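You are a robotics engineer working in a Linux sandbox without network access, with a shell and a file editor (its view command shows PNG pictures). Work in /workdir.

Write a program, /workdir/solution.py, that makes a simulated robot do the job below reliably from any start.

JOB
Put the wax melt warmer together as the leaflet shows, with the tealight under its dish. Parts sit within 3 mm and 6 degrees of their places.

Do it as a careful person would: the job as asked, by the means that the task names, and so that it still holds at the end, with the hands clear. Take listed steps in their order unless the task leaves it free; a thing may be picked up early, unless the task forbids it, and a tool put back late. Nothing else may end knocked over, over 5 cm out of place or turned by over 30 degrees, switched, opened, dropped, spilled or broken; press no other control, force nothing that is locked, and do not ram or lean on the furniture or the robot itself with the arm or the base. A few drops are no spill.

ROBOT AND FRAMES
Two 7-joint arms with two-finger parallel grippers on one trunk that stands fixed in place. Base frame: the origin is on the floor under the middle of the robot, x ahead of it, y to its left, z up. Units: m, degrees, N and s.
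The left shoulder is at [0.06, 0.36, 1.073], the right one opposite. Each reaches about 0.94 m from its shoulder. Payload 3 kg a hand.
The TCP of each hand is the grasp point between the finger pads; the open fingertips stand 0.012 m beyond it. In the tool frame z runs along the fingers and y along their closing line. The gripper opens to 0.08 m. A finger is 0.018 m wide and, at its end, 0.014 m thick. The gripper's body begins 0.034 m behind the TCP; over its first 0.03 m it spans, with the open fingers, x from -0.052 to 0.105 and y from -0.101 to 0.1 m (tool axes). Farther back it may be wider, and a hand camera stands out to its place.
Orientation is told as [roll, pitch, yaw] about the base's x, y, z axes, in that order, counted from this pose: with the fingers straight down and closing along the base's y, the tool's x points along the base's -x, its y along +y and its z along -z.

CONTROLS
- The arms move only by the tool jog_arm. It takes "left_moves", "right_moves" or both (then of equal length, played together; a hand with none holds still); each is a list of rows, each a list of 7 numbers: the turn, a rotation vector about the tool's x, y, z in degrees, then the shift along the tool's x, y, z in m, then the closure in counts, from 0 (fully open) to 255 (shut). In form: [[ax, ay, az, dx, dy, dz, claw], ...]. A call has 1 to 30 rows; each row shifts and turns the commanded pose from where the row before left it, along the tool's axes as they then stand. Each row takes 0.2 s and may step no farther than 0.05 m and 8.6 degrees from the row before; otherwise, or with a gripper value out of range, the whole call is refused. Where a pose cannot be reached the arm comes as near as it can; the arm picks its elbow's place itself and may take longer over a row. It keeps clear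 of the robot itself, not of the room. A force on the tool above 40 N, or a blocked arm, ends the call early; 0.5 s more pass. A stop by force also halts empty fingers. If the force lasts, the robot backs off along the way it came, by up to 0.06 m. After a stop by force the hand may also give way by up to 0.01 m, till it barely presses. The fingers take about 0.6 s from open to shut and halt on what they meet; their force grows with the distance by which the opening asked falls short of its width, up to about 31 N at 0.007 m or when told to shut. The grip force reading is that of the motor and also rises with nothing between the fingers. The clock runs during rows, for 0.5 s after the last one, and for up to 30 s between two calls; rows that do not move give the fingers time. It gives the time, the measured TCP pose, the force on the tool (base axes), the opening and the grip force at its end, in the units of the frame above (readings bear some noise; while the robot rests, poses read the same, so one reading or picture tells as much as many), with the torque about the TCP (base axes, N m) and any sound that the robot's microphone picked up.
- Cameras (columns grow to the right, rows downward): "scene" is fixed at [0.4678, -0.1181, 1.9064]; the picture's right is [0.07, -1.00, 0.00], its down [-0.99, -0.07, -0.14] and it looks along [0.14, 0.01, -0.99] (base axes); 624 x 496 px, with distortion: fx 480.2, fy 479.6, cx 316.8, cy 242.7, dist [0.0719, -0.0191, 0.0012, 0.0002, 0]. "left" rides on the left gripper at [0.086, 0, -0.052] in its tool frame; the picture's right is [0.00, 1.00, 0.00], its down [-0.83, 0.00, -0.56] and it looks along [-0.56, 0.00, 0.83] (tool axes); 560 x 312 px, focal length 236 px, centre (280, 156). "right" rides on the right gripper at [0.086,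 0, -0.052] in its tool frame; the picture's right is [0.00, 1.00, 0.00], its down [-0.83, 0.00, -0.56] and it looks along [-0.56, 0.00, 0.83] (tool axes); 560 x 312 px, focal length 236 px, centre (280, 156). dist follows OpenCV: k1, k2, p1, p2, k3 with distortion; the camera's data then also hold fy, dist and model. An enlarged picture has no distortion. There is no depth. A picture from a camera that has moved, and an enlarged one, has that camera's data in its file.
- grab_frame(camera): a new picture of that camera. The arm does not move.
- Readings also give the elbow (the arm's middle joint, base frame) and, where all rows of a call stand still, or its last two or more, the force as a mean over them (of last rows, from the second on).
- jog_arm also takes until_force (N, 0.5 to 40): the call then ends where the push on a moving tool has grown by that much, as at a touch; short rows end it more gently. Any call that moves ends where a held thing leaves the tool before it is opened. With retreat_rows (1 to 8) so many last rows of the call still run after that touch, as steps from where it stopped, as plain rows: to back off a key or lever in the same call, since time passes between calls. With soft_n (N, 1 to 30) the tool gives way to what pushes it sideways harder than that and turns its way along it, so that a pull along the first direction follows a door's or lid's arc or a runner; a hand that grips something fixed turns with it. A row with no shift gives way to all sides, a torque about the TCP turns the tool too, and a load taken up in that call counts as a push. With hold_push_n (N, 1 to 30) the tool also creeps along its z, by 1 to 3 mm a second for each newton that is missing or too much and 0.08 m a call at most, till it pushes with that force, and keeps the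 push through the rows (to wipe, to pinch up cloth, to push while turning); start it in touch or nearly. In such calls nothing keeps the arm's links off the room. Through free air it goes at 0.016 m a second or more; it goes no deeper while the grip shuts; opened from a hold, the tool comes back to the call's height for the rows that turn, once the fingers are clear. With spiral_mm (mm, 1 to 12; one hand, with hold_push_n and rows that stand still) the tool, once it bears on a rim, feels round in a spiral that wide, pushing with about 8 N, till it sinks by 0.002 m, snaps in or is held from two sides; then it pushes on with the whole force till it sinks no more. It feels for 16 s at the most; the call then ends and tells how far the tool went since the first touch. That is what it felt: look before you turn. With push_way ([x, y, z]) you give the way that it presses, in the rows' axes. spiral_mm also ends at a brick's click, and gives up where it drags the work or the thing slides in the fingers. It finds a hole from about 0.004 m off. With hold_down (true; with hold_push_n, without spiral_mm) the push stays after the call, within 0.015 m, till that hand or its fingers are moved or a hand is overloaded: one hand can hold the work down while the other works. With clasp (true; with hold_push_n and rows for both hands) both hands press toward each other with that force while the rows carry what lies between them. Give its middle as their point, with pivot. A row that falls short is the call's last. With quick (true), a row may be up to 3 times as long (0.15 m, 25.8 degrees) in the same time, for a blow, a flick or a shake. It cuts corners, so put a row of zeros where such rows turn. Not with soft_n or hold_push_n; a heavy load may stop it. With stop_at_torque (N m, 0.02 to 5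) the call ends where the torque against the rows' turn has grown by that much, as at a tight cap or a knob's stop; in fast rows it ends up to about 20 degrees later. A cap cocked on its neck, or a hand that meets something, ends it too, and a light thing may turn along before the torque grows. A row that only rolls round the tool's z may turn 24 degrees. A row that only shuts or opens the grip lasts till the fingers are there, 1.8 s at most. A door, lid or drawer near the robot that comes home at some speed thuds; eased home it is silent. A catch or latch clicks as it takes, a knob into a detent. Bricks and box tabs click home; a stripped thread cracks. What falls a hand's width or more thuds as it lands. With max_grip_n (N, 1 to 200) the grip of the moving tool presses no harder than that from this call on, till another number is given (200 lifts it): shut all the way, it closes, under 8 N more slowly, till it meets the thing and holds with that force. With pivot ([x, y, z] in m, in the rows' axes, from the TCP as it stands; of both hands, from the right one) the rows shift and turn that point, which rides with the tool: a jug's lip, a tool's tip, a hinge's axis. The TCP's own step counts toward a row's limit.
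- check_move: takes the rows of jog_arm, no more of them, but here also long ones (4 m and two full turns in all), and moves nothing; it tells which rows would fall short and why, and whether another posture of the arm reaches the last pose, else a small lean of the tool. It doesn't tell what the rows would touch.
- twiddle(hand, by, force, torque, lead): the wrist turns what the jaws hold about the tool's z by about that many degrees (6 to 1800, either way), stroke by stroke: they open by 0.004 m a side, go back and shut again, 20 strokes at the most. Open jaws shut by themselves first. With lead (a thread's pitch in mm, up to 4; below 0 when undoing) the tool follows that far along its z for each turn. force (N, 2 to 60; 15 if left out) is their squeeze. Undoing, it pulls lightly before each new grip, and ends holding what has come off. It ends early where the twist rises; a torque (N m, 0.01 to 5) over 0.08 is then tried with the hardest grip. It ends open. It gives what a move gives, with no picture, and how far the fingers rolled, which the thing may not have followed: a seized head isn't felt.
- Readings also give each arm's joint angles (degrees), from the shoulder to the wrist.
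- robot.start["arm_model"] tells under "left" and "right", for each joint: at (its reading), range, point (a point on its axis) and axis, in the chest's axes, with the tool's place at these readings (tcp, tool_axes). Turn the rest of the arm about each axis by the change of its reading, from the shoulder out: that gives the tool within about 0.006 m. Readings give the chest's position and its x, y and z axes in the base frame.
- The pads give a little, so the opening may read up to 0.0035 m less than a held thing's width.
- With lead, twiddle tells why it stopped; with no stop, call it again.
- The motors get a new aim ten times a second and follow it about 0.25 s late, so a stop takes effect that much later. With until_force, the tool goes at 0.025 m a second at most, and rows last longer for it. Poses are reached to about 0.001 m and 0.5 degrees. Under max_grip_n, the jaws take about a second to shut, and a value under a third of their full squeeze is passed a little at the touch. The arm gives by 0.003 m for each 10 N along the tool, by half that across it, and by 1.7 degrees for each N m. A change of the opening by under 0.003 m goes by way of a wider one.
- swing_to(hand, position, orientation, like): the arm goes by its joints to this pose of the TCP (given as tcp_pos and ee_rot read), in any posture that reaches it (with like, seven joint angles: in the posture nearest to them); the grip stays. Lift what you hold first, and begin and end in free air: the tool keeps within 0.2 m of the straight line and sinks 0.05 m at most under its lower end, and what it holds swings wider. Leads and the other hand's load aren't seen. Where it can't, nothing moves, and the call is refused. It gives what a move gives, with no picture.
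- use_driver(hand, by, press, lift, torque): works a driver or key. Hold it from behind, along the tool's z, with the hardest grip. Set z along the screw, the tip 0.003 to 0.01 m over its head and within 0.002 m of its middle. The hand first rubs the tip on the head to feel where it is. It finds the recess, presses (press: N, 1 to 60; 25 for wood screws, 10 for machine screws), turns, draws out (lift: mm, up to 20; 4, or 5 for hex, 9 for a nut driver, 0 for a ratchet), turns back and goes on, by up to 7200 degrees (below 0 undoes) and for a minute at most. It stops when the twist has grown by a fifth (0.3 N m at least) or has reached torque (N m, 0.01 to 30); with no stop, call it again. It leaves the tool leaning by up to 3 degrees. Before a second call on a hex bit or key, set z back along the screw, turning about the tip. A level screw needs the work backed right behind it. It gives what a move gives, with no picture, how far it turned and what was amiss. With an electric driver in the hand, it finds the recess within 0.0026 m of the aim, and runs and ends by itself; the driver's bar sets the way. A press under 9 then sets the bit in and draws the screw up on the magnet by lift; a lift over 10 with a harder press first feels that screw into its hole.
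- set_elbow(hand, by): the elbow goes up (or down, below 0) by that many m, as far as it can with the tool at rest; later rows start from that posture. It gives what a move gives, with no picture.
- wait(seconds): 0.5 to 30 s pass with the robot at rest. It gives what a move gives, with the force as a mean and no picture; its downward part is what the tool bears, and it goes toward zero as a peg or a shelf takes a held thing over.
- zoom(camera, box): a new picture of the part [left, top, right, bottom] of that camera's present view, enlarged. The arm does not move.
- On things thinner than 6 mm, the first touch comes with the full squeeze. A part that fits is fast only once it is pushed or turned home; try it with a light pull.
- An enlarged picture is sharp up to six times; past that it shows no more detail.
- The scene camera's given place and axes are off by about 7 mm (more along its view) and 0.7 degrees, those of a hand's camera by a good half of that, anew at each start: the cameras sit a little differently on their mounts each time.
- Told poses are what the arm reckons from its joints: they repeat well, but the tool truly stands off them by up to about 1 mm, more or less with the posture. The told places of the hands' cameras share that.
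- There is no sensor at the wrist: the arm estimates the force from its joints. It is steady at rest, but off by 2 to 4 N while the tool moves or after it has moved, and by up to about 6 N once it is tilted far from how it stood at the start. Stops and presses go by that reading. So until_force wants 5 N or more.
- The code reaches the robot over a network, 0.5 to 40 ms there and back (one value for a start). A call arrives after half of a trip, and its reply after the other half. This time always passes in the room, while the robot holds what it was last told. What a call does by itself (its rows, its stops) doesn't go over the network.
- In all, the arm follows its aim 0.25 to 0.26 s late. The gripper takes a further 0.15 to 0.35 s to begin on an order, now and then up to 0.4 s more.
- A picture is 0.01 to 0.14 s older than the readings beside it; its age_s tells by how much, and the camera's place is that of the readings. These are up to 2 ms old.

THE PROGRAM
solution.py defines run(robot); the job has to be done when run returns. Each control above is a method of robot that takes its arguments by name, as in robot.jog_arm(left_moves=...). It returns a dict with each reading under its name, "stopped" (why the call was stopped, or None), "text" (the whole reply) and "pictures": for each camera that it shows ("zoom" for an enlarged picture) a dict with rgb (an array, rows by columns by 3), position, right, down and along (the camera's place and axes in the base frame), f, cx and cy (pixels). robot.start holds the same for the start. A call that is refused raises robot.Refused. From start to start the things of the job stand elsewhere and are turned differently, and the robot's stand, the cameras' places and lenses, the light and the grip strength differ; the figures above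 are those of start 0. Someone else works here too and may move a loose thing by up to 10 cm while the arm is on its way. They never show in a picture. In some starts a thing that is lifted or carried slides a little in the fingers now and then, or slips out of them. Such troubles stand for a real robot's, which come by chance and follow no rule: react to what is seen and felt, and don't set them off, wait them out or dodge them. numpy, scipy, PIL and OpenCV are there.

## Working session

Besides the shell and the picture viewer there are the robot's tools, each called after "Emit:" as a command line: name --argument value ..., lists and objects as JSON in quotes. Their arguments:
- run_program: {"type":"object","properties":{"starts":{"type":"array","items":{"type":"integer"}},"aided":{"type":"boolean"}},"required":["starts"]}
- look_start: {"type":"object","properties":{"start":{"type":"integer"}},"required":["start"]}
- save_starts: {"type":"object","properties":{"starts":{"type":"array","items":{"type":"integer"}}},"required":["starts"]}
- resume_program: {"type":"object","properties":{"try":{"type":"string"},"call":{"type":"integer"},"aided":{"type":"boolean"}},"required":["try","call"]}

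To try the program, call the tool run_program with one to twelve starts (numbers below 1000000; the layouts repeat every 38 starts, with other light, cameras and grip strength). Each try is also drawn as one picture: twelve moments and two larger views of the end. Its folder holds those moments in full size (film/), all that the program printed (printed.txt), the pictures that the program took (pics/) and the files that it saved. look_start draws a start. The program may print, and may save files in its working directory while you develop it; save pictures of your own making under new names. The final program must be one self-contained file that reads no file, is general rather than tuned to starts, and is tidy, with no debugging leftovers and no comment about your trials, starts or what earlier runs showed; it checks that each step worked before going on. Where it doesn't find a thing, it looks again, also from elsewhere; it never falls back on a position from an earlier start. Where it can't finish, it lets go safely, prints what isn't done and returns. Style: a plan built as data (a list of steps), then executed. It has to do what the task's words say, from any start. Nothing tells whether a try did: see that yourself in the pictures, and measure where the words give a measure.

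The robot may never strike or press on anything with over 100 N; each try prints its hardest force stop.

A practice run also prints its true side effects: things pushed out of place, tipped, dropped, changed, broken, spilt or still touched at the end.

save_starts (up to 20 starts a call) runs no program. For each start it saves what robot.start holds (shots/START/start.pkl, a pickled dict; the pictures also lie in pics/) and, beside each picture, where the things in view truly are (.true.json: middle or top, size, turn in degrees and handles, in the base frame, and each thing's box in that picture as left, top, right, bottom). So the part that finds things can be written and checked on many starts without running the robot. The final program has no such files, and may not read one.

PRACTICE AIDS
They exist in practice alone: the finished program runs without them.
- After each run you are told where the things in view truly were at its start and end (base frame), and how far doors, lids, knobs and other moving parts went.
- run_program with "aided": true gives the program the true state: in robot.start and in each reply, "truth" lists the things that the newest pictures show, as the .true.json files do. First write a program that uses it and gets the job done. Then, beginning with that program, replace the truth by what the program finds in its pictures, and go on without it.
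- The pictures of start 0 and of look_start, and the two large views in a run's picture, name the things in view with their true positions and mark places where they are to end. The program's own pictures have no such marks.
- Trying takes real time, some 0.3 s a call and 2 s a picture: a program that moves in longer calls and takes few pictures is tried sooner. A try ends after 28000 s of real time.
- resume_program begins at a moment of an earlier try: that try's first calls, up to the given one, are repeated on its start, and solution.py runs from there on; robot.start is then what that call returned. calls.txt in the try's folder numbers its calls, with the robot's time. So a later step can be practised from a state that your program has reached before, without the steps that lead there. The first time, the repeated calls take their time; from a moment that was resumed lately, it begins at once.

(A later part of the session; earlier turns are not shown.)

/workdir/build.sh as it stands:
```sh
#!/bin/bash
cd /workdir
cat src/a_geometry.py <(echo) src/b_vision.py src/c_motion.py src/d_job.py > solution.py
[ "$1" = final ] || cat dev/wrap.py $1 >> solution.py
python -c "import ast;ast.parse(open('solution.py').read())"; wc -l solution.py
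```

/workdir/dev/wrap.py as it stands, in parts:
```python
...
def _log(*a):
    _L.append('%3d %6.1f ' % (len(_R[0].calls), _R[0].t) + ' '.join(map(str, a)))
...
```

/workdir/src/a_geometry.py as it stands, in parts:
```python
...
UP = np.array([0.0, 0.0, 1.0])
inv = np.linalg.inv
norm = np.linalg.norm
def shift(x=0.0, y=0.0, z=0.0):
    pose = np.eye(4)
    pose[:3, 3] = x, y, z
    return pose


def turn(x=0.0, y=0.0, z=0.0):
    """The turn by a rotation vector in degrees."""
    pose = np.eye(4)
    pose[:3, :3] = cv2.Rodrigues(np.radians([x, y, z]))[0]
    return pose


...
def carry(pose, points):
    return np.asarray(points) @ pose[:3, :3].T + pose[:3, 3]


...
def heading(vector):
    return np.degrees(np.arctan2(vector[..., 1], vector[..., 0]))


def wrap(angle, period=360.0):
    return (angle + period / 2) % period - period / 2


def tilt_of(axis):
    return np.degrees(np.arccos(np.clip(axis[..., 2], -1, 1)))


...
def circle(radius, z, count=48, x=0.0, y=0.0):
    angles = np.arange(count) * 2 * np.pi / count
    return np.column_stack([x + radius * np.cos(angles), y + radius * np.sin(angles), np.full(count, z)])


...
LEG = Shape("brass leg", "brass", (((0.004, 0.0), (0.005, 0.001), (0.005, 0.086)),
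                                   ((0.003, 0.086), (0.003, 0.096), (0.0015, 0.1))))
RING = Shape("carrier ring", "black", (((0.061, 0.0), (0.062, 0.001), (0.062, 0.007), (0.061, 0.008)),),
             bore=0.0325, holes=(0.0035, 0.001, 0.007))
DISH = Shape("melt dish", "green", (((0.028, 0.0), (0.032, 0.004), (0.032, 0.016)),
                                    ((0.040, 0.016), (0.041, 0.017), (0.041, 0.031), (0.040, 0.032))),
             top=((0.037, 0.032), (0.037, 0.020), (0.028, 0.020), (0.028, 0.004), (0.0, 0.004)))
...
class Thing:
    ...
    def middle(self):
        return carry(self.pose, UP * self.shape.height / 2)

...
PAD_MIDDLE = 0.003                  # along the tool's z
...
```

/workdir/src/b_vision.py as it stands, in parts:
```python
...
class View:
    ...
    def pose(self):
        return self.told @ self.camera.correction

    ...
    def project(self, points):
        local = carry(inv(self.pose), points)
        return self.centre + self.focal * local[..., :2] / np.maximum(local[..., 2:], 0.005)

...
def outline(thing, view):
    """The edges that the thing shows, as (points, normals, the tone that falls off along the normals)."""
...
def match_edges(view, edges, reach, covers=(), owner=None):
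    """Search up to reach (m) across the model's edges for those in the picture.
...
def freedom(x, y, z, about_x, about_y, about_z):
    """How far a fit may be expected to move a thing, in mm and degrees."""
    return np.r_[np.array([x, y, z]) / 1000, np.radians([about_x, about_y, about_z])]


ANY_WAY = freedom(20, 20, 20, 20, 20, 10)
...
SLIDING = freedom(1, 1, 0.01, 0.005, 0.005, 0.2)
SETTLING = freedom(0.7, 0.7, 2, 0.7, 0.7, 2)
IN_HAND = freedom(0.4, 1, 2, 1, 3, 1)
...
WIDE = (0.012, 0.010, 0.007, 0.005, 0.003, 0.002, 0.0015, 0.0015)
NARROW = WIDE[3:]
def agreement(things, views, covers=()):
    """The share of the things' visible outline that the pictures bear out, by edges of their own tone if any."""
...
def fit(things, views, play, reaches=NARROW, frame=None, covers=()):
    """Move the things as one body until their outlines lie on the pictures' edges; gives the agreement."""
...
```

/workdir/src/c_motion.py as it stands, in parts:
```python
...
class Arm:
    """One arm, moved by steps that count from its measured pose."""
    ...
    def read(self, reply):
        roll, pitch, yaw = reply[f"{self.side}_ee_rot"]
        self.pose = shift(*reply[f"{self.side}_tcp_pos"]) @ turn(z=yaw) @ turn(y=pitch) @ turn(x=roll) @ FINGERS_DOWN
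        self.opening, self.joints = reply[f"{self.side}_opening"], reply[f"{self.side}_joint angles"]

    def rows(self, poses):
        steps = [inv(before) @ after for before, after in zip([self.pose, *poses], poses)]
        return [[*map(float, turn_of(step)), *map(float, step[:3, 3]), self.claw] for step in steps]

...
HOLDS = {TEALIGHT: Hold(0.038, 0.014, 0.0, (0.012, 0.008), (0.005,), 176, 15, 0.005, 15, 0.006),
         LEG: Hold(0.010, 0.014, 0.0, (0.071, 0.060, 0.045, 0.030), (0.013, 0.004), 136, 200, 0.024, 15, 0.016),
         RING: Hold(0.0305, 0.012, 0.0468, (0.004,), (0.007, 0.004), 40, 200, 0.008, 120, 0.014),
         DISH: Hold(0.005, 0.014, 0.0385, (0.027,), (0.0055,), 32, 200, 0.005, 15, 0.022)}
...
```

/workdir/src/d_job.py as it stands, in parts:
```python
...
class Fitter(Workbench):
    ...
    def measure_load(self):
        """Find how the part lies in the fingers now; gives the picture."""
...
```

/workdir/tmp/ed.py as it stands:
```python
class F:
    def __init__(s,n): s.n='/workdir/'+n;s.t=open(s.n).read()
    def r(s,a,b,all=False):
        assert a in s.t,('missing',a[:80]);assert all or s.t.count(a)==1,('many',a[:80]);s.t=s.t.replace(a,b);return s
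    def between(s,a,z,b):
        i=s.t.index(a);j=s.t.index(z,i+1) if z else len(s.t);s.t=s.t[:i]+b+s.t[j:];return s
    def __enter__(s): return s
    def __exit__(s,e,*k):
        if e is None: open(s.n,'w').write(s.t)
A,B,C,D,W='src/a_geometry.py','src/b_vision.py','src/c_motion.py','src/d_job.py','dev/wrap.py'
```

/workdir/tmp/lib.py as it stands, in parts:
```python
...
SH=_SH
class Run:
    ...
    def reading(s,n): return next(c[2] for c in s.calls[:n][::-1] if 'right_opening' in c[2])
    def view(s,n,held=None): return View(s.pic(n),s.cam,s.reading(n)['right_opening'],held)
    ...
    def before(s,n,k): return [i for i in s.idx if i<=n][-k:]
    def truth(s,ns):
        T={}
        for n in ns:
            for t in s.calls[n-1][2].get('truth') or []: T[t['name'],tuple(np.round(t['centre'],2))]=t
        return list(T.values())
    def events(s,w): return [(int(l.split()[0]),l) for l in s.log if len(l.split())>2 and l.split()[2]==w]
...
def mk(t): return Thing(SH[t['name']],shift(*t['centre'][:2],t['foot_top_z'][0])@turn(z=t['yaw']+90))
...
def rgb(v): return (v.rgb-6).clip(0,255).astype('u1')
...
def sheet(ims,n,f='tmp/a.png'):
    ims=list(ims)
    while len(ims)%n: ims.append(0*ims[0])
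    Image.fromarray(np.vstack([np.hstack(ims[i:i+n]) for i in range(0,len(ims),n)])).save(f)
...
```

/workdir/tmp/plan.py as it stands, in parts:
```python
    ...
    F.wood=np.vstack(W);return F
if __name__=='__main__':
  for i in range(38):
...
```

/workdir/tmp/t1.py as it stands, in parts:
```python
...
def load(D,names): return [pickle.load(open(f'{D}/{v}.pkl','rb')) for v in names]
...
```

```bash
cd /workdir && cat > tmp/e.py <<'E'
from ed import *
with F(D) as f:
    f.r('''    def measure_load(self):
        """Find how the part lies in the fingers now; gives the picture."""''','''    def measure_load(self, slack=0.0):
        """Find how the part lies in the fingers, if it has moved by more than the slack; gives the picture."""''')
    f.r('''        self.load.pose = inv(self.arm.pose) @ view.held.pose
        return view''','''        if norm(view.held.middle - carry(self.arm.pose, self.load.middle)) > slack:
            self.load.pose = inv(self.arm.pose) @ view.held.pose
        return view''')
    f.r('''        self.measure_load()
        index, over''','''        self.measure_load(0.003)
        index, over''')
with F(W) as f:
    f.r("            if r.get('stopped'):","            if 'right_finger_force' in r and _F and _F[0].load and r['right_finger_force'] < 5: _log('  LOOSE', r['right_finger_force'], r['right_opening'])\n            if r.get('stopped'):")
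E
python tmp/e.py; ./build.sh
```

```text
1561 solution.py
```

Emit:
run_program --starts '[9,2,101,102,103,104,105,106]' --aided true

```text
start 9: the program ran to its end; ended at 1097 s after 680 calls; force stops 0; side effects: none; picture: runs/018_start9/film.png
truly, at the start (base frame, m): warmer base middle [0.826, -0.228, 0.921], turned -93.0 degrees; white tealight middle [0.679, -0.315, 0.921], turned 69.0 degrees; brass leg middle [0.7, -0.048, 0.964], turned -84.0 degrees; brass leg middle [0.704, -0.098, 0.964], turned -84.0 degrees; brass leg middle [0.709, -0.148, 0.964], turned -84.0 degrees; carrier ring middle [0.873, -0.039, 0.928], turned -94.0 degrees; melt dish middle [0.816, -0.422, 0.926], turned 3.0 degrees; leg rack middle [0.704, -0.098, 0.923], turned -84.0 degrees; ring rest middle [0.873, -0.039, 0.917], turned -94.0 degrees
truly, at the end (base frame, m): warmer base middle [0.826, -0.228, 0.921], turned -93.0 degrees; white tealight middle [0.826, -0.228, 0.937], turned 77.0 degrees; brass leg middle [0.803, -0.184, 0.966], turned -82.0 degrees; brass leg middle [0.799, -0.27, 0.966], turned -141.0 degrees; brass leg middle [0.876, -0.231, 0.966], turned -103.0 degrees; carrier ring middle [0.826, -0.228, 1.006], turned -93.0 degrees; melt dish middle [0.825, -0.228, 1.01], turned 12.0 degrees; leg rack middle [0.704, -0.098, 0.923], turned -84.0 degrees
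carrier ring does not sit in its place | warmer base is not to be seen | brass leg does not sit in its place | brass leg is not where it was seen | Setback: no brass leg is to be seen | Setback: no br

start 2: the program ran to its end; ended at 1002 s after 622 calls; force stops 0; side effects: none; picture: runs/018_start2/film.png
truly, at the start (base frame, m): warmer base middle [0.68, -0.277, 0.921], turned -82.0 degrees; white tealight middle [0.75, -0.398, 0.921], turned -58.0 degrees; brass leg middle [0.542, 0.025, 0.964], turned -88.0 degrees; brass leg middle [0.544, -0.025, 0.964], turned -88.0 degrees; brass leg middle [0.545, -0.075, 0.964], turned -88.0 degrees; carrier ring middle [0.745, -0.08, 0.928], turned -86.0 degrees; melt dish middle [0.6, -0.433, 0.926], turned 53.0 degrees; leg rack middle [0.544, -0.025, 0.923], turned -88.0 degrees; ring rest middle [0.745, -0.08, 0.917], turned -86.0 degrees
truly, at the end (base frame, m): warmer base middle [0.68, -0.277, 0.921], turned -82.0 degrees; white tealight middle [0.68, -0.277, 0.937], turned -46.0 degrees; brass leg middle [0.649, -0.237, 0.966], turned -116.0 degrees; brass leg middle [0.729, -0.271, 0.966], turned -125.0 degrees; brass leg middle [0.661, -0.323, 0.966], turned -129.0 degrees; carrier ring middle [0.68, -0.277, 1.006], turned -82.0 degrees; melt dish middle [0.68, -0.277, 1.01], turned 80.0 degrees; leg rack middle [0.544, -0.025, 0.923], turned -88.0 degrees
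tealight is no longer where it was | brass leg does not sit in its place | Setback: no brass leg is to be seen | Setback: no brass leg is to be seen | Setback: no brass leg is to be seen | Setback: no

start 101: the program ran to its end; ended at 399 s after 269 calls; force stops 0; side effects: none; picture: runs/018_start101/film.png
truly, at the start (base frame, m): warmer base middle [0.726, -0.253, 0.921], turned -154.0 degrees; white tealight middle [0.559, -0.205, 0.921], turned -142.0 degrees; brass leg middle [0.553, 0.027, 0.964], turned -79.0 degrees; brass leg middle [0.563, -0.022, 0.964], turned -79.0 degrees; brass leg middle [0.573, -0.071, 0.964], turned -79.0 degrees; carrier ring middle [0.71, -0.027, 0.928], turned -68.0 degrees; melt dish middle [0.562, -0.391, 0.926], turned -65.0 degrees; leg rack middle [0.563, -0.022, 0.923], turned -79.0 degrees; ring rest middle [0.71, -0.027, 0.917], turned -68.0 degrees
truly, at the end (base frame, m): warmer base middle [0.726, -0.253, 0.921], turned -154.0 degrees; white tealight middle [0.726, -0.254, 0.937], turned -156.0 degrees; brass leg middle [0.676, -0.25, 0.966], turned -112.0 degrees; brass leg middle [0.754, -0.212, 0.966], turned -113.0 degrees; brass leg middle [0.747, -0.298, 0.966], turned -131.0 degrees; carrier ring middle [0.726, -0.253, 1.006], turned -34.0 degrees; melt dish middle [0.727, -0.253, 1.01], turned -58.0 degrees; leg rack middle [0.563, -0.022, 0.923], turned -79.0 degrees
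truly, parts that move: sink unit cupboard door turns from 0 (shut) to 94 (open) degrees: 0 at the start, 0 to 0 on the way, 0 at the end
ok

start 102: the program ran to its end; ended at 394 s after 272 calls; force stops 0; side effects: none; picture: runs/018_start102/film.png
truly, at the start (base frame, m): warmer base middle [0.692, -0.247, 0.921], turned 98.0 degrees; white tealight middle [0.554, -0.364, 0.921], turned -126.0 degrees; brass leg middle [0.544, -0.001, 0.964], turned -91.0 degrees; brass leg middle [0.544, -0.051, 0.964], turned -91.0 degrees; brass leg middle [0.543, -0.101, 0.964], turned -91.0 degrees; carrier ring middle [0.731, -0.042, 0.928], turned -94.0 degrees; melt dish middle [0.696, -0.407, 0.926], turned 11.0 degrees; leg rack middle [0.544, -0.051, 0.923], turned -91.0 degrees; ring rest middle [0.731, -0.042, 0.917], turned -94.0 degrees; leaflet middle [0.919, -0.17, 1.043], turned -91.0 degrees
truly, at the end (base frame, m): warmer base middle [0.692, -0.247, 0.921], turned 98.0 degrees; white tealight middle [0.692, -0.248, 0.937], turned -123.0 degrees; brass leg middle [0.711, -0.201, 0.966], turned -88.0 degrees; brass leg middle [0.643, -0.254, 0.966], turned -126.0 degrees; brass leg middle [0.723, -0.287, 0.966], turned -127.0 degrees; carrier ring middle [0.692, -0.247, 1.006], turned -142.0 degrees; melt dish middle [0.691, -0.247, 1.01], turned 17.0 degrees; leg rack middle [0.544, -0.051, 0.923], turned -91.0 degrees
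ok

start 103: the program ran to its end; ended at 752 s after 485 calls; force stops 0; side effects: none; picture: runs/018_start103/film.png
truly, at the start (base frame, m): warmer base middle [0.596, -0.33, 0.921], turned 180.0 degrees; white tealight middle [0.608, -0.479, 0.921], turned -22.0 degrees; brass leg middle [0.557, -0.096, 0.964], turned -78.0 degrees; brass leg middle [0.568, -0.145, 0.964], turned -78.0 degrees; brass leg middle [0.579, -0.193, 0.964], turned -78.0 degrees; carrier ring middle [0.719, -0.006, 0.928], turned -107.0 degrees; melt dish middle [0.727, -0.168, 0.926], turned -20.0 degrees; ring rest middle [0.719, -0.006, 0.917], turned -107.0 degrees; leg rack middle [0.568, -0.145, 0.923], turned -78.0 degrees
truly, at the end (base frame, m): warmer base middle [0.596, -0.33, 0.921], turned 180.0 degrees; white tealight middle [0.595, -0.33, 0.937], turned -6.0 degrees; brass leg middle [0.552, -0.305, 0.966], turned -105.0 degrees; brass leg middle [0.639, -0.305, 0.966], turned -133.0 degrees; brass leg middle [0.595, -0.38, 0.966], turned -47.0 degrees; carrier ring middle [0.596, -0.33, 1.006], turned 180.0 degrees; melt dish middle [0.596, -0.33, 1.01], turned -28.0 degrees; leg rack middle [0.568, -0.145, 0.923], turned -78.0 degrees
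brass leg does not sit in its place | Setback: no brass leg is to be seen | Setback: no brass leg is to be seen | Setback: no brass leg is to be seen | Setback: no brass leg is to be seen | Setback: n

start 104: the program ran to its end; ended at 919 s after 577 calls; force stops 0; side effects: none; picture: runs/018_start104/film.png
truly, at the start (base frame, m): warmer base middle [0.703, -0.294, 0.921], turned 163.0 degrees; white tealight middle [0.913, -0.291, 0.921], turned -39.0 degrees; brass leg middle [0.656, -0.013, 0.964], turned -88.0 degrees; brass leg middle [0.658, -0.063, 0.964], turned -88.0 degrees; brass leg middle [0.66, -0.113, 0.964], turned -88.0 degrees; carrier ring middle [0.818, -0.047, 0.928], turned -120.0 degrees; melt dish middle [0.686, -0.465, 0.926], turned -143.0 degrees; leg rack middle [0.658, -0.063, 0.923], turned -88.0 degrees; ring rest middle [0.818, -0.047, 0.917], turned -120.0 degrees
truly, at the end (base frame, m): warmer base middle [0.703, -0.294, 0.921], turned 163.0 degrees; white tealight middle [0.704, -0.294, 0.937], turned -59.0 degrees; brass leg middle [0.669, -0.258, 0.966], turned -136.0 degrees; brass leg middle [0.751, -0.283, 0.966], turned -129.0 degrees; brass leg middle [0.688, -0.342, 0.966], turned -136.0 degrees; carrier ring middle [0.703, -0.294, 1.006], turned -77.0 degrees; melt dish middle [0.703, -0.293, 1.01], turned -126.0 degrees; leg rack middle [0.658, -0.063, 0.923], turned -88.0 degrees
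brass leg does not sit in its place | Setback: no brass leg is to be seen | Setback: no brass leg is to be seen | Setback: no brass leg is to be seen | Setback: no brass leg is to be seen | Setback: n

start 105: the program ran to its end; ended at 961 s after 616 calls; force stops 0; side effects: none; picture: runs/018_start105/film.png
truly, at the start (base frame, m): warmer base middle [0.665, -0.254, 0.921], turned -177.0 degrees; white tealight middle [0.554, -0.378, 0.921], turned 138.0 degrees; brass leg middle [0.582, -0.02, 0.964], turned -96.0 degrees; brass leg middle [0.577, -0.069, 0.964], turned -96.0 degrees; brass leg middle [0.571, -0.119, 0.964], turned -96.0 degrees; carrier ring middle [0.717, -0.043, 0.928], turned -88.0 degrees; melt dish middle [0.792, -0.403, 0.926], turned -57.0 degrees; leg rack middle [0.577, -0.069, 0.923], turned -96.0 degrees; ring rest middle [0.717, -0.043, 0.917], turned -88.0 degrees
truly, at the end (base frame, m): warmer base middle [0.665, -0.254, 0.921], turned -177.0 degrees; white tealight middle [0.665, -0.254, 0.937], turned 133.0 degrees; brass leg middle [0.62, -0.232, 0.966], turned -124.0 degrees; brass leg middle [0.707, -0.227, 0.966], turned -131.0 degrees; brass leg middle [0.667, -0.304, 0.966], turned -144.0 degrees; carrier ring middle [0.665, -0.254, 1.006], turned -57.0 degrees; melt dish middle [0.664, -0.254, 1.01], turned -32.0 degrees; leg rack middle [0.577, -0.069, 0.923], turned -96.0 degrees
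melt dish is no longer where it was | Setback: stopped in row 10 (right hand): the held thing left the tool; | melt dish has slipped out of the fingers | brass leg does not sit in its place | Setback:

start 106: the program ran to its end; ended at 1049 s after 663 calls; force stops 0; side effects: none; picture: runs/018_start106/film.png
truly, at the start (base frame, m): warmer base middle [0.719, -0.28, 0.921], turned -86.0 degrees; white tealight middle [0.608, -0.399, 0.921], turned 115.0 degrees; brass leg middle [0.582, -0.043, 0.964], turned -92.0 degrees; brass leg middle [0.58, -0.093, 0.964], turned -92.0 degrees; brass leg middle [0.578, -0.143, 0.964], turned -92.0 degrees; carrier ring middle [0.702, -0.054, 0.928], turned -98.0 degrees; melt dish middle [0.721, -0.432, 0.926], turned 51.0 degrees; leg rack middle [0.58, -0.093, 0.923], turned -92.0 degrees; ring rest middle [0.702, -0.054, 0.917], turned -98.0 degrees
truly, at the end (base frame, m): warmer base middle [0.719, -0.28, 0.921], turned -86.0 degrees; white tealight middle [0.719, -0.281, 0.937], turned 122.0 degrees; brass leg middle [0.691, -0.239, 0.966], turned -92.0 degrees; brass leg middle [0.769, -0.276, 0.966], turned -132.0 degrees; brass leg middle [0.697, -0.326, 0.966], turned -145.0 degrees; carrier ring middle [0.719, -0.28, 1.006], turned -86.0 degrees; melt dish middle [0.719, -0.28, 1.01], turned 35.0 degrees; leg rack middle [0.58, -0.093, 0.923], turned -92.0 degrees
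melt dish cannot be set down as it is held | brass leg does not sit in its place | Setback: no brass leg is to be seen | Setback: no brass leg is to be seen | Setback: no brass leg is to be seen | Set
```

```bash
cd /workdir && for s in 9 2 103 104 105 106; do echo == $s; grep -B1 "does not sit" runs/018_start$s/log.txt | grep -v PRINT | grep -v '^--' | sed -E 's/\(.*\|//' ; tmp/lg 018_start$s "sitting|MOVED|LOOSE|swing|follow_w|left the|text" 150 | head -8; done; tmp/lg 018_start9 "measure_load|foot|pick|PRINT" 190 | sed -n 13,34p
```

```text
== 9
234  332.3 inspect  b0.81 b0.83 b0.79 t0.81 l0.46 l0.90 l0.98 r0.17
363  535.8 inspect  b0.80 b0.81 b0.80 t0.76 l0.15 l0.95 l0.83 r0.94 d0.86
243 348.6 swing_home [7.9, -25.4, 0.4, 118.3, 0.1, 87.1, 8.3] | 
275 406.9 swing_home [8.0, -25.5, 0.3, 118.4, 0.1, 87.0, 8.2] | 
427 649.4 swing_home [8.1, -25.3, 0.1, 118.1, 0.3, 87.3, 7.9] | 
463 712.8 swing_home [7.9, -25.4, 0.3, 118.2, 0.0, 87.3, 8.4] | 
499 777.5 swing_home [8.2, -25.4, 0.0, 118.2, 0.2, 87.3, 7.9] | 
535 843.2 swing_home [8.1, -25.5, 0.2, 118.4, 0.1, 87.1, 8.4] | 
572 908.9 swing_home [8.2, -25.2, 0.0, 118.0, 0.2, 87.6, 8.0] | 
608 971.1 swing_home [7.7, -25.5, 0.4, 118.4, 0.3, 87.0, 8.0] | 
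== 2
316  480.3 inspect  b0.81 b0.80 b0.82 t0.94 l0.05 l0.93 l0.91 r0.94 d0.87
 43 67.7 TRUTH MOVED white tealight [0.75, -0.398, 0.921] -58.0 -> [0.737, -0.494, 0.921] -56.0 0
 82 137.6 swing_home [7.7, -25.4, 0.5, 118.4, 0.2, 87.0, 8.0] | 
381 591.6 swing_home [7.9, -25.5, 0.3, 118.4, 0.2, 87.1, 8.0] | 
435 679.8 swing_home [7.5, -25.3, 0.5, 118.3, 0.4, 87.3, 8.0] | 
487 771.0 swing_home [8.0, -25.4, 0.3, 118.2, 0.0, 87.3, 8.3] | 
535 850.3 swing_home [7.9, -25.5, 0.4, 118.3, -0.1, 87.1, 8.2] | 
590 948.1 swing_home [7.9, -25.4, 0.4, 118.3, -0.1, 87.2, 8.2] | 
== 103
287  419.7 inspect  b0.87 b0.88 b0.87 t0.95 l0.10 l0.88 l0.95 r0.88 d0.88
248 361.3 swing_home [8.0, -25.5, 0.2, 118.3, 0.0, 87.1, 8.0] | 
336 495.7 swing_home [7.7, -25.4, 0.5, 118.3, 0.1, 87.2, 8.1] | 
434 660.6 swing_home [8.1, -25.5, 0.3, 118.5, -0.1, 86.9, 8.3] | 
== 104
269  396.7 inspect  b0.87 b0.79 b0.95 t1.00 l0.15 l0.89 l0.93 r0.92 d0.88
328 493.1 swing_home [7.8, -25.4, 0.5, 118.3, -0.1, 87.1, 8.2] | 
367 559.6 swing_home [8.0, -25.6, 0.2, 118.5, 0.3, 86.9, 8.1] | 
412 635.2 swing_home [7.6, -25.5, 0.6, 118.5, 0.0, 87.0, 8.2] | 
460 712.3 swing_home [8.0, -25.5, 0.2, 118.4, 0.2, 87.1, 8.3] | 
496 774.8 swing_home [7.8, -25.4, 0.4, 118.2, 0.0, 87.2, 8.4] | 
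542 860.2 swing_home [7.9, -25.5, 0.3, 118.3, 0.0, 87.0, 8.3] | 
== 105
368  547.1 inspect  b0.87 b0.89 b0.86 t0.89 l0.20 l0.95 l0.98 r0.89 d0.89
243 352.4 TRUTH MOVED melt dish [0.792, -0.403, 0.926] -57.0 -> [0.793, -0.485, 0.926] -63.0 0
288 419.4 stopped: stopped in row 10 (right hand): the held thing left the tool; the commanded pose is now th [0.8022, -0.4504, 1.0054] [-0.7, 0.1, 0.
288 419.4 PRINT Setback: stopped in row 10 (right hand): the held thing left the tool; the commanded pose is now the measured one
313 456.8 swing_home [7.6, -25.5, 0.5, 118.4, 0.2, 87.0, 8.1] | 
423 635.5 swing_home [7.9, -25.4, 0.4, 118.2, 0.1, 87.2, 8.2] | 
481 735.2 swing_home [7.8, -25.5, 0.3, 118.4, 0.2, 86.9, 7.9] | 
532 818.4 swing_home [8.1, -25.6, 0.2, 118.5, 0.0, 86.9, 8.1] | 
587 911.3 swing_home [7.8, -25.6, 0.5, 118.5, -0.1, 86.9, 8.1] | 
== 106
339  491.5 inspect  b0.81 b0.77 b0.87 t0.60 l0.25 l0.92 l0.89 r0.95 d0.78
228 328.1 TRUTH MOVED ring rest [0.702, -0.054, 0.917] -98.0 -> [0.703, -0.058, 0.917] -97.0 0
283 406.8 TRUTH MOVED melt dish [0.722, -0.432, 1.053] 49.0 -> [0.604, -0.394, 0.926] 46.0 0
394 582.7 swing_home [7.8, -25.6, 0.3, 118.4, 0.3, 86.9, 7.9] | 
436 656.4 swing_home [7.8, -25.4, 0.4, 118.3, 0.0, 87.3, 8.3] | 
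482 738.4 swing_home [7.7, -25.3, 0.5, 118.2, 0.2, 87.2, 8.1] | 
518 799.0 swing_home [8.0, -25.4, 0.2, 118.3, 0.2, 87.1, 8.0] | 
555 863.6 swing_home [8.0, -25.5, 0.2, 118.4, 0.1, 87.2, 8.1] | 
591 927.3 swing_home [7.8, -25.5, 0.3, 118.4, 0.2, 87.0, 8.1] | 
172 242.8 pick leg@[701 -48 964] t0.2/0 e[0.6 -0.5 -0. ] off[0.3 -0. 0.1] open 0.0097 | l0.93 l0.84
175 246.3 measure_load leg@[700 -48 1028] t0.2/0 e[1.2 -0.5 -0.1] slid [0. 0. 0.] [-0. -0. -0.] TRUE slid [0.5 0.3 -0.2 0. ] | l0.96 l0.88 l0.82 l0.71 l0.54 l0.55
178 251.4 measure_load leg@[804 -184 1018] t0.6/0 e[1.4 -0.3 -0.9] slid [-0.2 0.3 1.1] [0. -0.6 -0. ] TRUE slid [0.4 0.6 0. -0.6] | l1.00 l0.91 l0.81 l0.74 l0.40 l0.54
182 258.6 lower [804. -184.7 989.8] yaw33 tilt8 s0.661 foot [-24.8 44.2 3.8] | 
213 298.2 pick ring@[873 -39 928] t0.6/0 e[0.3 -0.3 0.3] y-0.3 off[-0.3 -0.4 0.2] open 0.03 | r0.93 r0.48
216 303.1 measure_load ring@[870 -41 1040] t0.7/0 e[-2.4 0.1 0.1] y2.7 slid [0. 0. 0.] [0. -0. 0.] TRUE slid [-2.4 -0.7 0.9 -2.9] | r0.55 r0.46 r0.10 r0.07 r0.03 r0.01 r0.02 r0.01 r0.00 r0.0
219 308.6 measure_load ring@[827 -229 1041] t1.3/1 e[-2.8 -0.3 0.3] y2.4 slid [0.1 -0.3 -0.7] [0. 0.9 0. ] TRUE slid [-2.7 -0.8 0.6 -2.8] | r0.54 r0.44 r0.10 r0.05 r0.03 r0.03 r0.16 r0.11 r0
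223 315.7 lower [835. -275.1 1013.1] yaw11 tilt25 s0.618 foot [-0.1 -0.5 91.6] | 
234 332.3 PRINT Setback: the carrier ring does not sit in its place
252 360.4 PRINT Setback: the warmer base is not to be seen
304 454.6 pick ring@[829 -230 1012] t9.6/10 e[0.4 -0.9 0.6] y0.5 off[-0.4 0.4 -0.1] open 0.0304 | r0.95 r0.79
307 457.4 measure_load ring@[829 -230 1051] t9.9/10 e[0.8 -0.9 -0.2] y0.5 slid [0. 0. 0.] [0. 0. 0.] TRUE slid [0.3 -0.1 -0.7 0. ] | r0.77 r0.50 r0.16 r0.07 r0.07 r0.06 r0.06 r0.08 r0.07 r0.
310 461.2 measure_load ring@[826 -229 1040] t0.8/0 e[-0.4 -0.6 0.5] y0.9 slid [1.3 -0.4 -0.8] [0.3 0.7 -1.3] TRUE slid [0.6 -0.2 -0.9 -0.1] | r0.77 r0.53 r0.14 r0.09 r0.10 r0.11 r0.13 r0.10 
313 467.5 lower [806.2 -270.5 1011.1] yaw-26 tilt9 s0.651 foot [0.2 -0.4 93.1] | 
344 504.6 pick dish@[816 -423 926] t0.5/0 e[-0.2 -0.8 0.2] off[0.1 -0.1 0.2] open 0.0044 | d0.92 d0.76
347 509.9 measure_load dish@[816 -422 1054] t0.5/0 e[-1.5 -0.4 -0.2] slid [0. 0. 0.] [-0. -0. -0.] TRUE slid [-1.4 -0.1 -0.2 -3. ] | d0.82 d0.74 d0.48 d0.01 d0.01 d0.01 d0.00 d0.00 d0.00 d0.
350 515.2 measure_load dish@[828 -229 1049] t0.6/1 e[0.2 -1.1 1.4] slid [-1.6 -0.4 -0.4] [0.7 -0.6 1.5] TRUE slid [-1.1 -0.2 0.7 -3. ] | d0.80 d0.61 d0.52 d0.01 d0.00 d0.00 d0.00 d0.00 d0.00
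352 520.9 lower [824.6 -267.2 1029.2] yaw0 tilt8 s0.673 foot [-0.7 -0.2 85.9] | 
363 535.8 PRINT Setback: the brass leg does not sit in its place
391 581.2 PRINT Setback: the brass leg is not where it was seen
424 638.3 PRINT Setback: no brass leg is to be seen
460 701.8 PRINT Setback: no brass leg is to be seen
```

```bash
cd /workdir && cat > tmp/x.py <<'E'
from lib import *
ims=[]
for D,n in (('018_start2',316),('018_start104',269)):
    r=Run(D);ns=r.before(n,2);V=[r.view(n) for n in ns];T=[mk(t) for t in r.truth(ns) if t['name'] in SH]
    L=max((t for t in T if t.shape is LEG),key=lambda t:t.middle[0])
    for play in (ANY_WAY,SETTLING):
        p=Thing(LEG,L.pose);P(fit([p],V,play,covers=[x for x in T if x is not L]),(p.middle-L.middle)*1e3)
    for v in V:
        P(v.pose[:3,3]*1e3)
        im=rgb(v).copy();rows=match_edges(v,outline(L,v),.0015,T,L)
        for (u,w),m in zip(v.project(rows[:,:3]),rows[:,6]): cv2.circle(im,(int(u),int(w)),1,(255,0,255) if np.isnan(m) else (0,255,0),-1)
        ims.append(im)
sheet(ims,2)
E
python tmp/x.py
```

```text
0.1 [-0. -0.  0.]
0.1 [ 0.1  0.2 -0. ]
[ 550.4 -394.2 1071.7]
[ 536.4 -174.3 1070.3]
0.15 [ 0.6 -1.4  0. ]
0.1 [-0.  -0.1 -0. ]
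[ 553.5 -211.2 1064.3]
[ 606.7 -436.9 1065.8]
```

View /workdir/tmp/a.png

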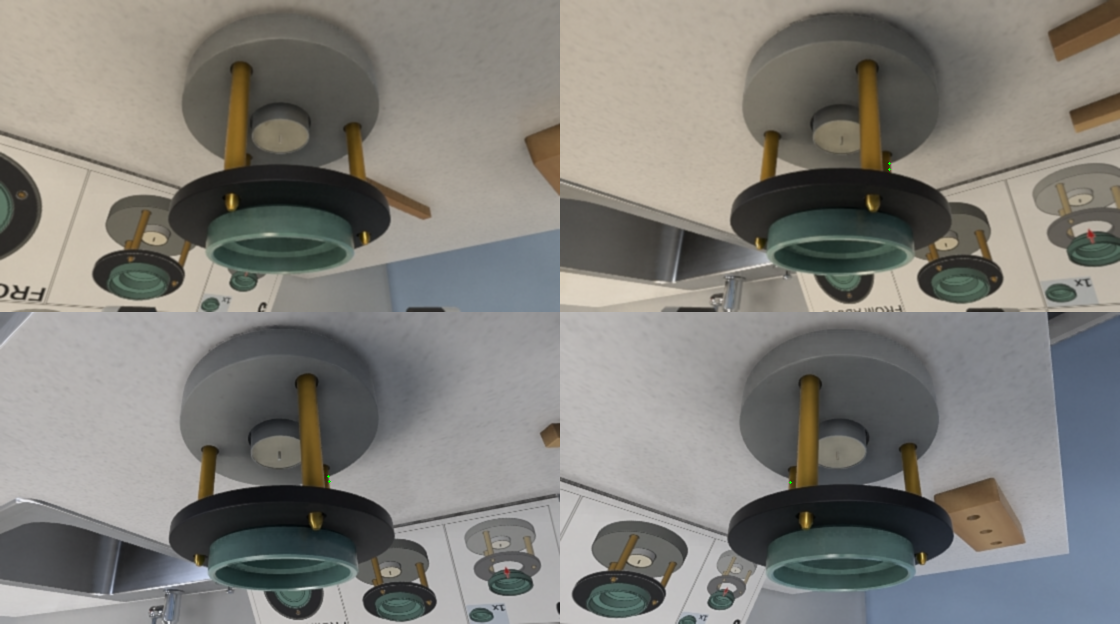

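```bash
cd /workdir && cat > tmp/inhand.py <<'E'
from lib import *
def toolof(r,n):
    a=Arm.__new__(Arm);a.side='right';a.read(r.reading(n));return a.pose
def cases(pats,names=('ring','dish')):
  for D in sorted(sum((glob.glob('runs/'+p) for p in pats),[])):
    r=Run(D)
    for name in names:
        sh=RING if name=='ring' else DISH
        picks=[n for n,l in r.events('pick') if name+'@' in l and float(l.split('open ')[1].split()[0])<HOLDS[sh].width+.003]
        if not picks: continue
        n=picks[0];ex=[m for m,l in r.events('examine') if m<n][-1];ns=r.before(ex,2)
        tr=lambda m:[t for t in r.calls[m-1][2]['truth'] if SH.get(t['name']) is sh][0]
        p=mk(tr(ns[-1]));fit([p],[r.view(m) for m in ns],ANY_WAY)
        pics=[m for m in r.idx if ex<m<=n]
        fit([p],[r.view(pics[0])],SLIDING)
        load=inv(toolof(r,n))@p.pose
        low=[m for m,l in r.events('lower') if m>n]
        ms=[m for m,l in r.events('measure_load') if n<m<(low[0] if low else 0) and m in r.idx]
        if ms: yield D,r,sh,load,ms[-1],tr(ms[-1]),p.middle-tr(ns[-1])['centre'],pics
if __name__=='__main__':
  for D,r,sh,load,m,t,e0,pics in cases(['010_*','018_*']):
    tool=toolof(r,m);out=[]
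    grip=shift(*carry(tool,UP*PAD_MIDDLE))@turn(z=heading(tool[:3,1])-90)
    for play,frame in ((None,None),(IN_HAND,tool),(freedom(.3,1,.3,1,1,5),grip),(freedom(.3,1,2,3,3,5),grip)):
        h=Thing(sh,tool@load);v=r.view(m,h)
        s=fit([h],[v],play,WIDE,frame) if frame is not None else agreement([h],[v])
        e=(h.middle-t['centre']-e0)@grip[:3,:3]*1e3
        out.append('%.2f [%4.1f %4.1f %4.1f]%s t%.1f'%(s,*e,' y%4.1f'%wrap(heading(h.pose[:3,0])-t['yaw']-90,120) if sh is RING else '      ',tilt_of(h.axis)))
    P(D[5:].replace('_start','/').ljust(8),sh.name[0],'T%2.0f'%tilt_of(-tool[:3,2]),t['tilt'],' | '.join(out))
E
cd /workdir && python tmp/inhand.py | sort -k2,2 -s
```

```text
010/0    c T 0 0 0.89 [-0.4  0.0 -0.2] y 0.3 t0.3 | 0.90 [-0.6  0.2  0.4] y 0.3 t0.5 | 0.92 [-0.5  0.1  0.2] y 0.4 t0.4 | 0.90 [-0.6  0.2  0.4] y 0.3 t0.5
018/2    c T 0 0 0.70 [-0.0 -1.1  0.2] y 0.3 t0.2 | 0.90 [-0.8  0.4  0.3] y-0.3 t0.3 | 0.90 [-0.8  0.4  0.3] y-0.4 t0.3 | 0.90 [-0.8  0.4  0.3] y-0.5 t0.4
018/9    c T24 1 0.30 [-2.7  0.8 -0.5] y 2.5 t0.4 | 0.55 [-3.1  0.4  0.1] y 2.5 t1.3 | 0.56 [-2.2  0.8 -0.3] y 1.7 t1.2 | 0.55 [-3.9  0.5  0.2] y 3.8 t1.5
010/0    m T 0 0 0.79 [-0.8 -0.0  0.5]       t0.3 | 0.85 [-0.7 -0.4  1.2]       t0.6 | 0.84 [-0.3 -0.0  0.6]       t0.1 | 0.86 [-0.7 -0.5  1.3]       t0.8
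018/2    m T 0 1 0.70 [-1.2 -0.3 -0.5]       t0.2 | 0.82 [-0.8 -0.3  0.3]       t0.3 | 0.80 [-0.3  0.2 -0.4]       t0.5 | 0.82 [-0.7 -0.3  0.3]       t0.5
018/9    m T 8 1 0.38 [-1.1  0.2  0.6]       t0.3 | 0.82 [ 0.5 -0.2  1.1]       t0.6 | 0.83 [ 0.9  0.2  0.6]       t0.4 | 0.85 [ 0.8  0.0  0.9]       t0.3
010/10   c T16 0 0.20 [-3.1  0.4 -0.4] y-2.2 t0.3 | 0.63 [-3.4  1.7  1.0] y-1.8 t1.2 | 0.63 [-2.4  0.9  0.3] y-1.2 t1.1 | 0.64 [-3.1  1.5  0.9] y-2.0 t1.1
010/12   c T16 0 0.57 [-1.1 -0.5  0.1] y 0.7 t0.1 | 0.91 [-1.7 -1.0  1.0] y 0.8 t1.2 | 0.93 [-0.6 -0.5  0.5] y 0.1 t0.6 | 0.92 [-1.5 -0.9  1.0] y 1.2 t1.1
010/24   c T 0 1 0.83 [ 0.1 -0.5 -0.6] y-0.2 t0.3 | 0.80 [-0.2 -0.8 -0.5] y 0.0 t0.5 | 0.81 [-0.1 -0.8 -0.6] y 0.0 t0.4 | 0.82 [-0.2 -0.8 -0.5] y-0.0 t0.5
010/10   m T 8 1 0.30 [-1.5  0.7 -0.4]       t0.3 | 0.76 [ 0.3 -0.2  0.6]       t1.5 | 0.76 [ 1.3  0.2 -0.2]       t0.8 | 0.78 [ 1.2  0.1  0.0]       t1.7
010/12   m T 8 0 0.73 [ 0.5 -0.2 -0.1]       t0.2 | 0.79 [ 1.0  0.3  0.0]       t0.3 | 0.79 [ 1.0  0.2 -0.0]       t0.3 | 0.77 [ 1.1  0.1 -0.1]       t0.4
010/24   m T 8 1 0.70 [-0.1  0.3  0.0]       t0.5 | 0.90 [ 0.6  0.1  0.6]       t0.5 | 0.94 [ 1.1  0.6  0.2]       t0.7 | 0.95 [ 0.8  0.4  0.5]       t0.7
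018/101  c T 1 0 0.88 [ 0.4 -0.5  0.2] y-0.1 t0.3 | 0.86 [ 0.2  0.1  0.3] y 0.1 t0.2 | 0.86 [ 0.2  0.1  0.2] y-0.1 t0.2 | 0.86 [ 0.2  0.1  0.2] y-0.0 t0.2
018/102  c T 0 1 0.67 [-0.3 -0.2  1.7] y-3.2 t0.4 | 0.77 [-0.5  0.0  0.5] y-1.7 t0.7 | 0.77 [-0.4  0.1  0.7] y-2.4 t0.6 | 0.78 [-0.0  0.0  0.4] y-2.1 t0.2
018/103  c T 0 1 0.10 [ 0.4  2.5  6.8] y-1.3 t0.1 | 0.93 [ 0.3  0.7  0.6] y-0.8 t1.1 | 0.71 [-0.6 -0.5  3.3] y-0.3 t4.2 | 0.93 [ 0.3  0.7  0.7] y-0.9 t1.2
018/104  c T 8 1 0.51 [-1.3 -0.1  0.5] y 2.3 t0.2 | 1.00 [-0.1 -0.5  0.8] y 0.6 t0.6 | 1.00 [ 0.2 -0.5  0.6] y 0.4 t0.5 | 1.00 [ 0.1 -0.5  0.7] y 0.4 t0.5
018/105  c T 0 0 0.85 [-0.1 -0.8 -0.3] y 0.2 t0.1 | 0.87 [-0.4 -0.2  0.6] y 0.1 t0.3 | 0.86 [-0.4 -0.2  0.3] y-0.2 t0.6 | 0.86 [-0.4 -0.2  0.5] y 0.0 t0.3
018/106  c T 0 0 0.52 [-0.9  0.2  0.3] y-0.9 t0.1 | 0.81 [-0.4  0.9  1.1] y-0.3 t0.5 | 0.83 [-0.3  0.9  1.0] y-0.2 t0.6 | 0.81 [-0.4  1.0  1.1] y-0.2 t0.5
018/101  m T 0 0 0.65 [-0.8 -0.0  0.0]       t0.3 | 0.67 [-1.0 -0.4  0.7]       t0.5 | 0.65 [-0.6 -0.8  0.2]       t0.6 | 0.68 [-1.1 -0.3  0.8]       t0.4
018/102  m T 0 0 0.85 [ 0.4  0.4  0.6]       t0.4 | 0.85 [ 0.2  0.6  0.2]       t0.1 | 0.86 [ 0.2  0.6  0.3]       t0.2 | 0.83 [ 0.1  0.4  0.5]       t0.5
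018/103  m T 0 0 0.68 [ 1.3 -1.2  1.1]       t0.1 | 0.82 [ 1.2 -1.3  0.1]       t0.7 | 0.85 [ 1.0 -0.9  0.4]       t0.9 | 0.83 [ 1.1 -1.1  0.3]       t0.8
018/104  m T 0 1 0.59 [-0.9 -0.2  0.1]       t0.1 | 0.86 [-0.1 -0.3  0.7]       t0.8 | 0.82 [ 0.3  0.3  0.1]       t0.2 | 0.82 [ 0.0 -0.2  0.6]       t0.9
018/106  m T 1 0 0.44 [-1.3 -0.0  0.0]       t1.0 | 0.97 [ 0.2 -0.3  0.3]       t1.2 | 0.94 [ 0.4  0.1 -0.2]       t1.0 | 0.97 [ 0.3 -0.1  0.1]       t1.1
```

```bash
cd /workdir && cat > tmp/x.py <<'E'
from inhand import *
ims=[]
for D,r,sh,load,m,t,e0,pics in cases(['010_start10','018_start9'],['ring']):
    tool=toolof(r,m)
    h=Thing(sh,tool@load);v=r.view(m,h);fit([h],[v],IN_HAND,WIDE,tool)
    g=Thing(sh,shift(*(t['centre']+e0))@turn(z=t['yaw']+90)@shift(z=-.004))
    for th in (h,g):
        v.held=th
        im=cv2.resize((255*(rgb(v)/255)**.6).astype('u1'),None,fx=1.6,fy=1.6);rows=match_edges(v,outline(th,v),.0015,(),th)
        for (u,w),mm,s in zip(v.project(rows[:,:3]),rows[:,6],rows[:,7]): cv2.circle(im,(int((u+.5)*1.6),int((w+.5)*1.6)),1,(255,0,255) if np.isnan(mm) else (0,255,0) if abs(mm)<.0005 else (255,0,0) if mm>0 else (0,80,255),-1)
        ims.append(im)
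    P(agreement([g],[v]),fit([g],[v],IN_HAND,NARROW,tool),(g.middle-t['centre']-e0)*1e3)
sheet(ims,2)
E
python tmp/x.py
```

```text
0.5684931506849316 0.5684931506849316 [-1.5  1.3  0.9]
0.5338345864661654 0.5419847328244275 [-0.7  0.2 -0.4]
```

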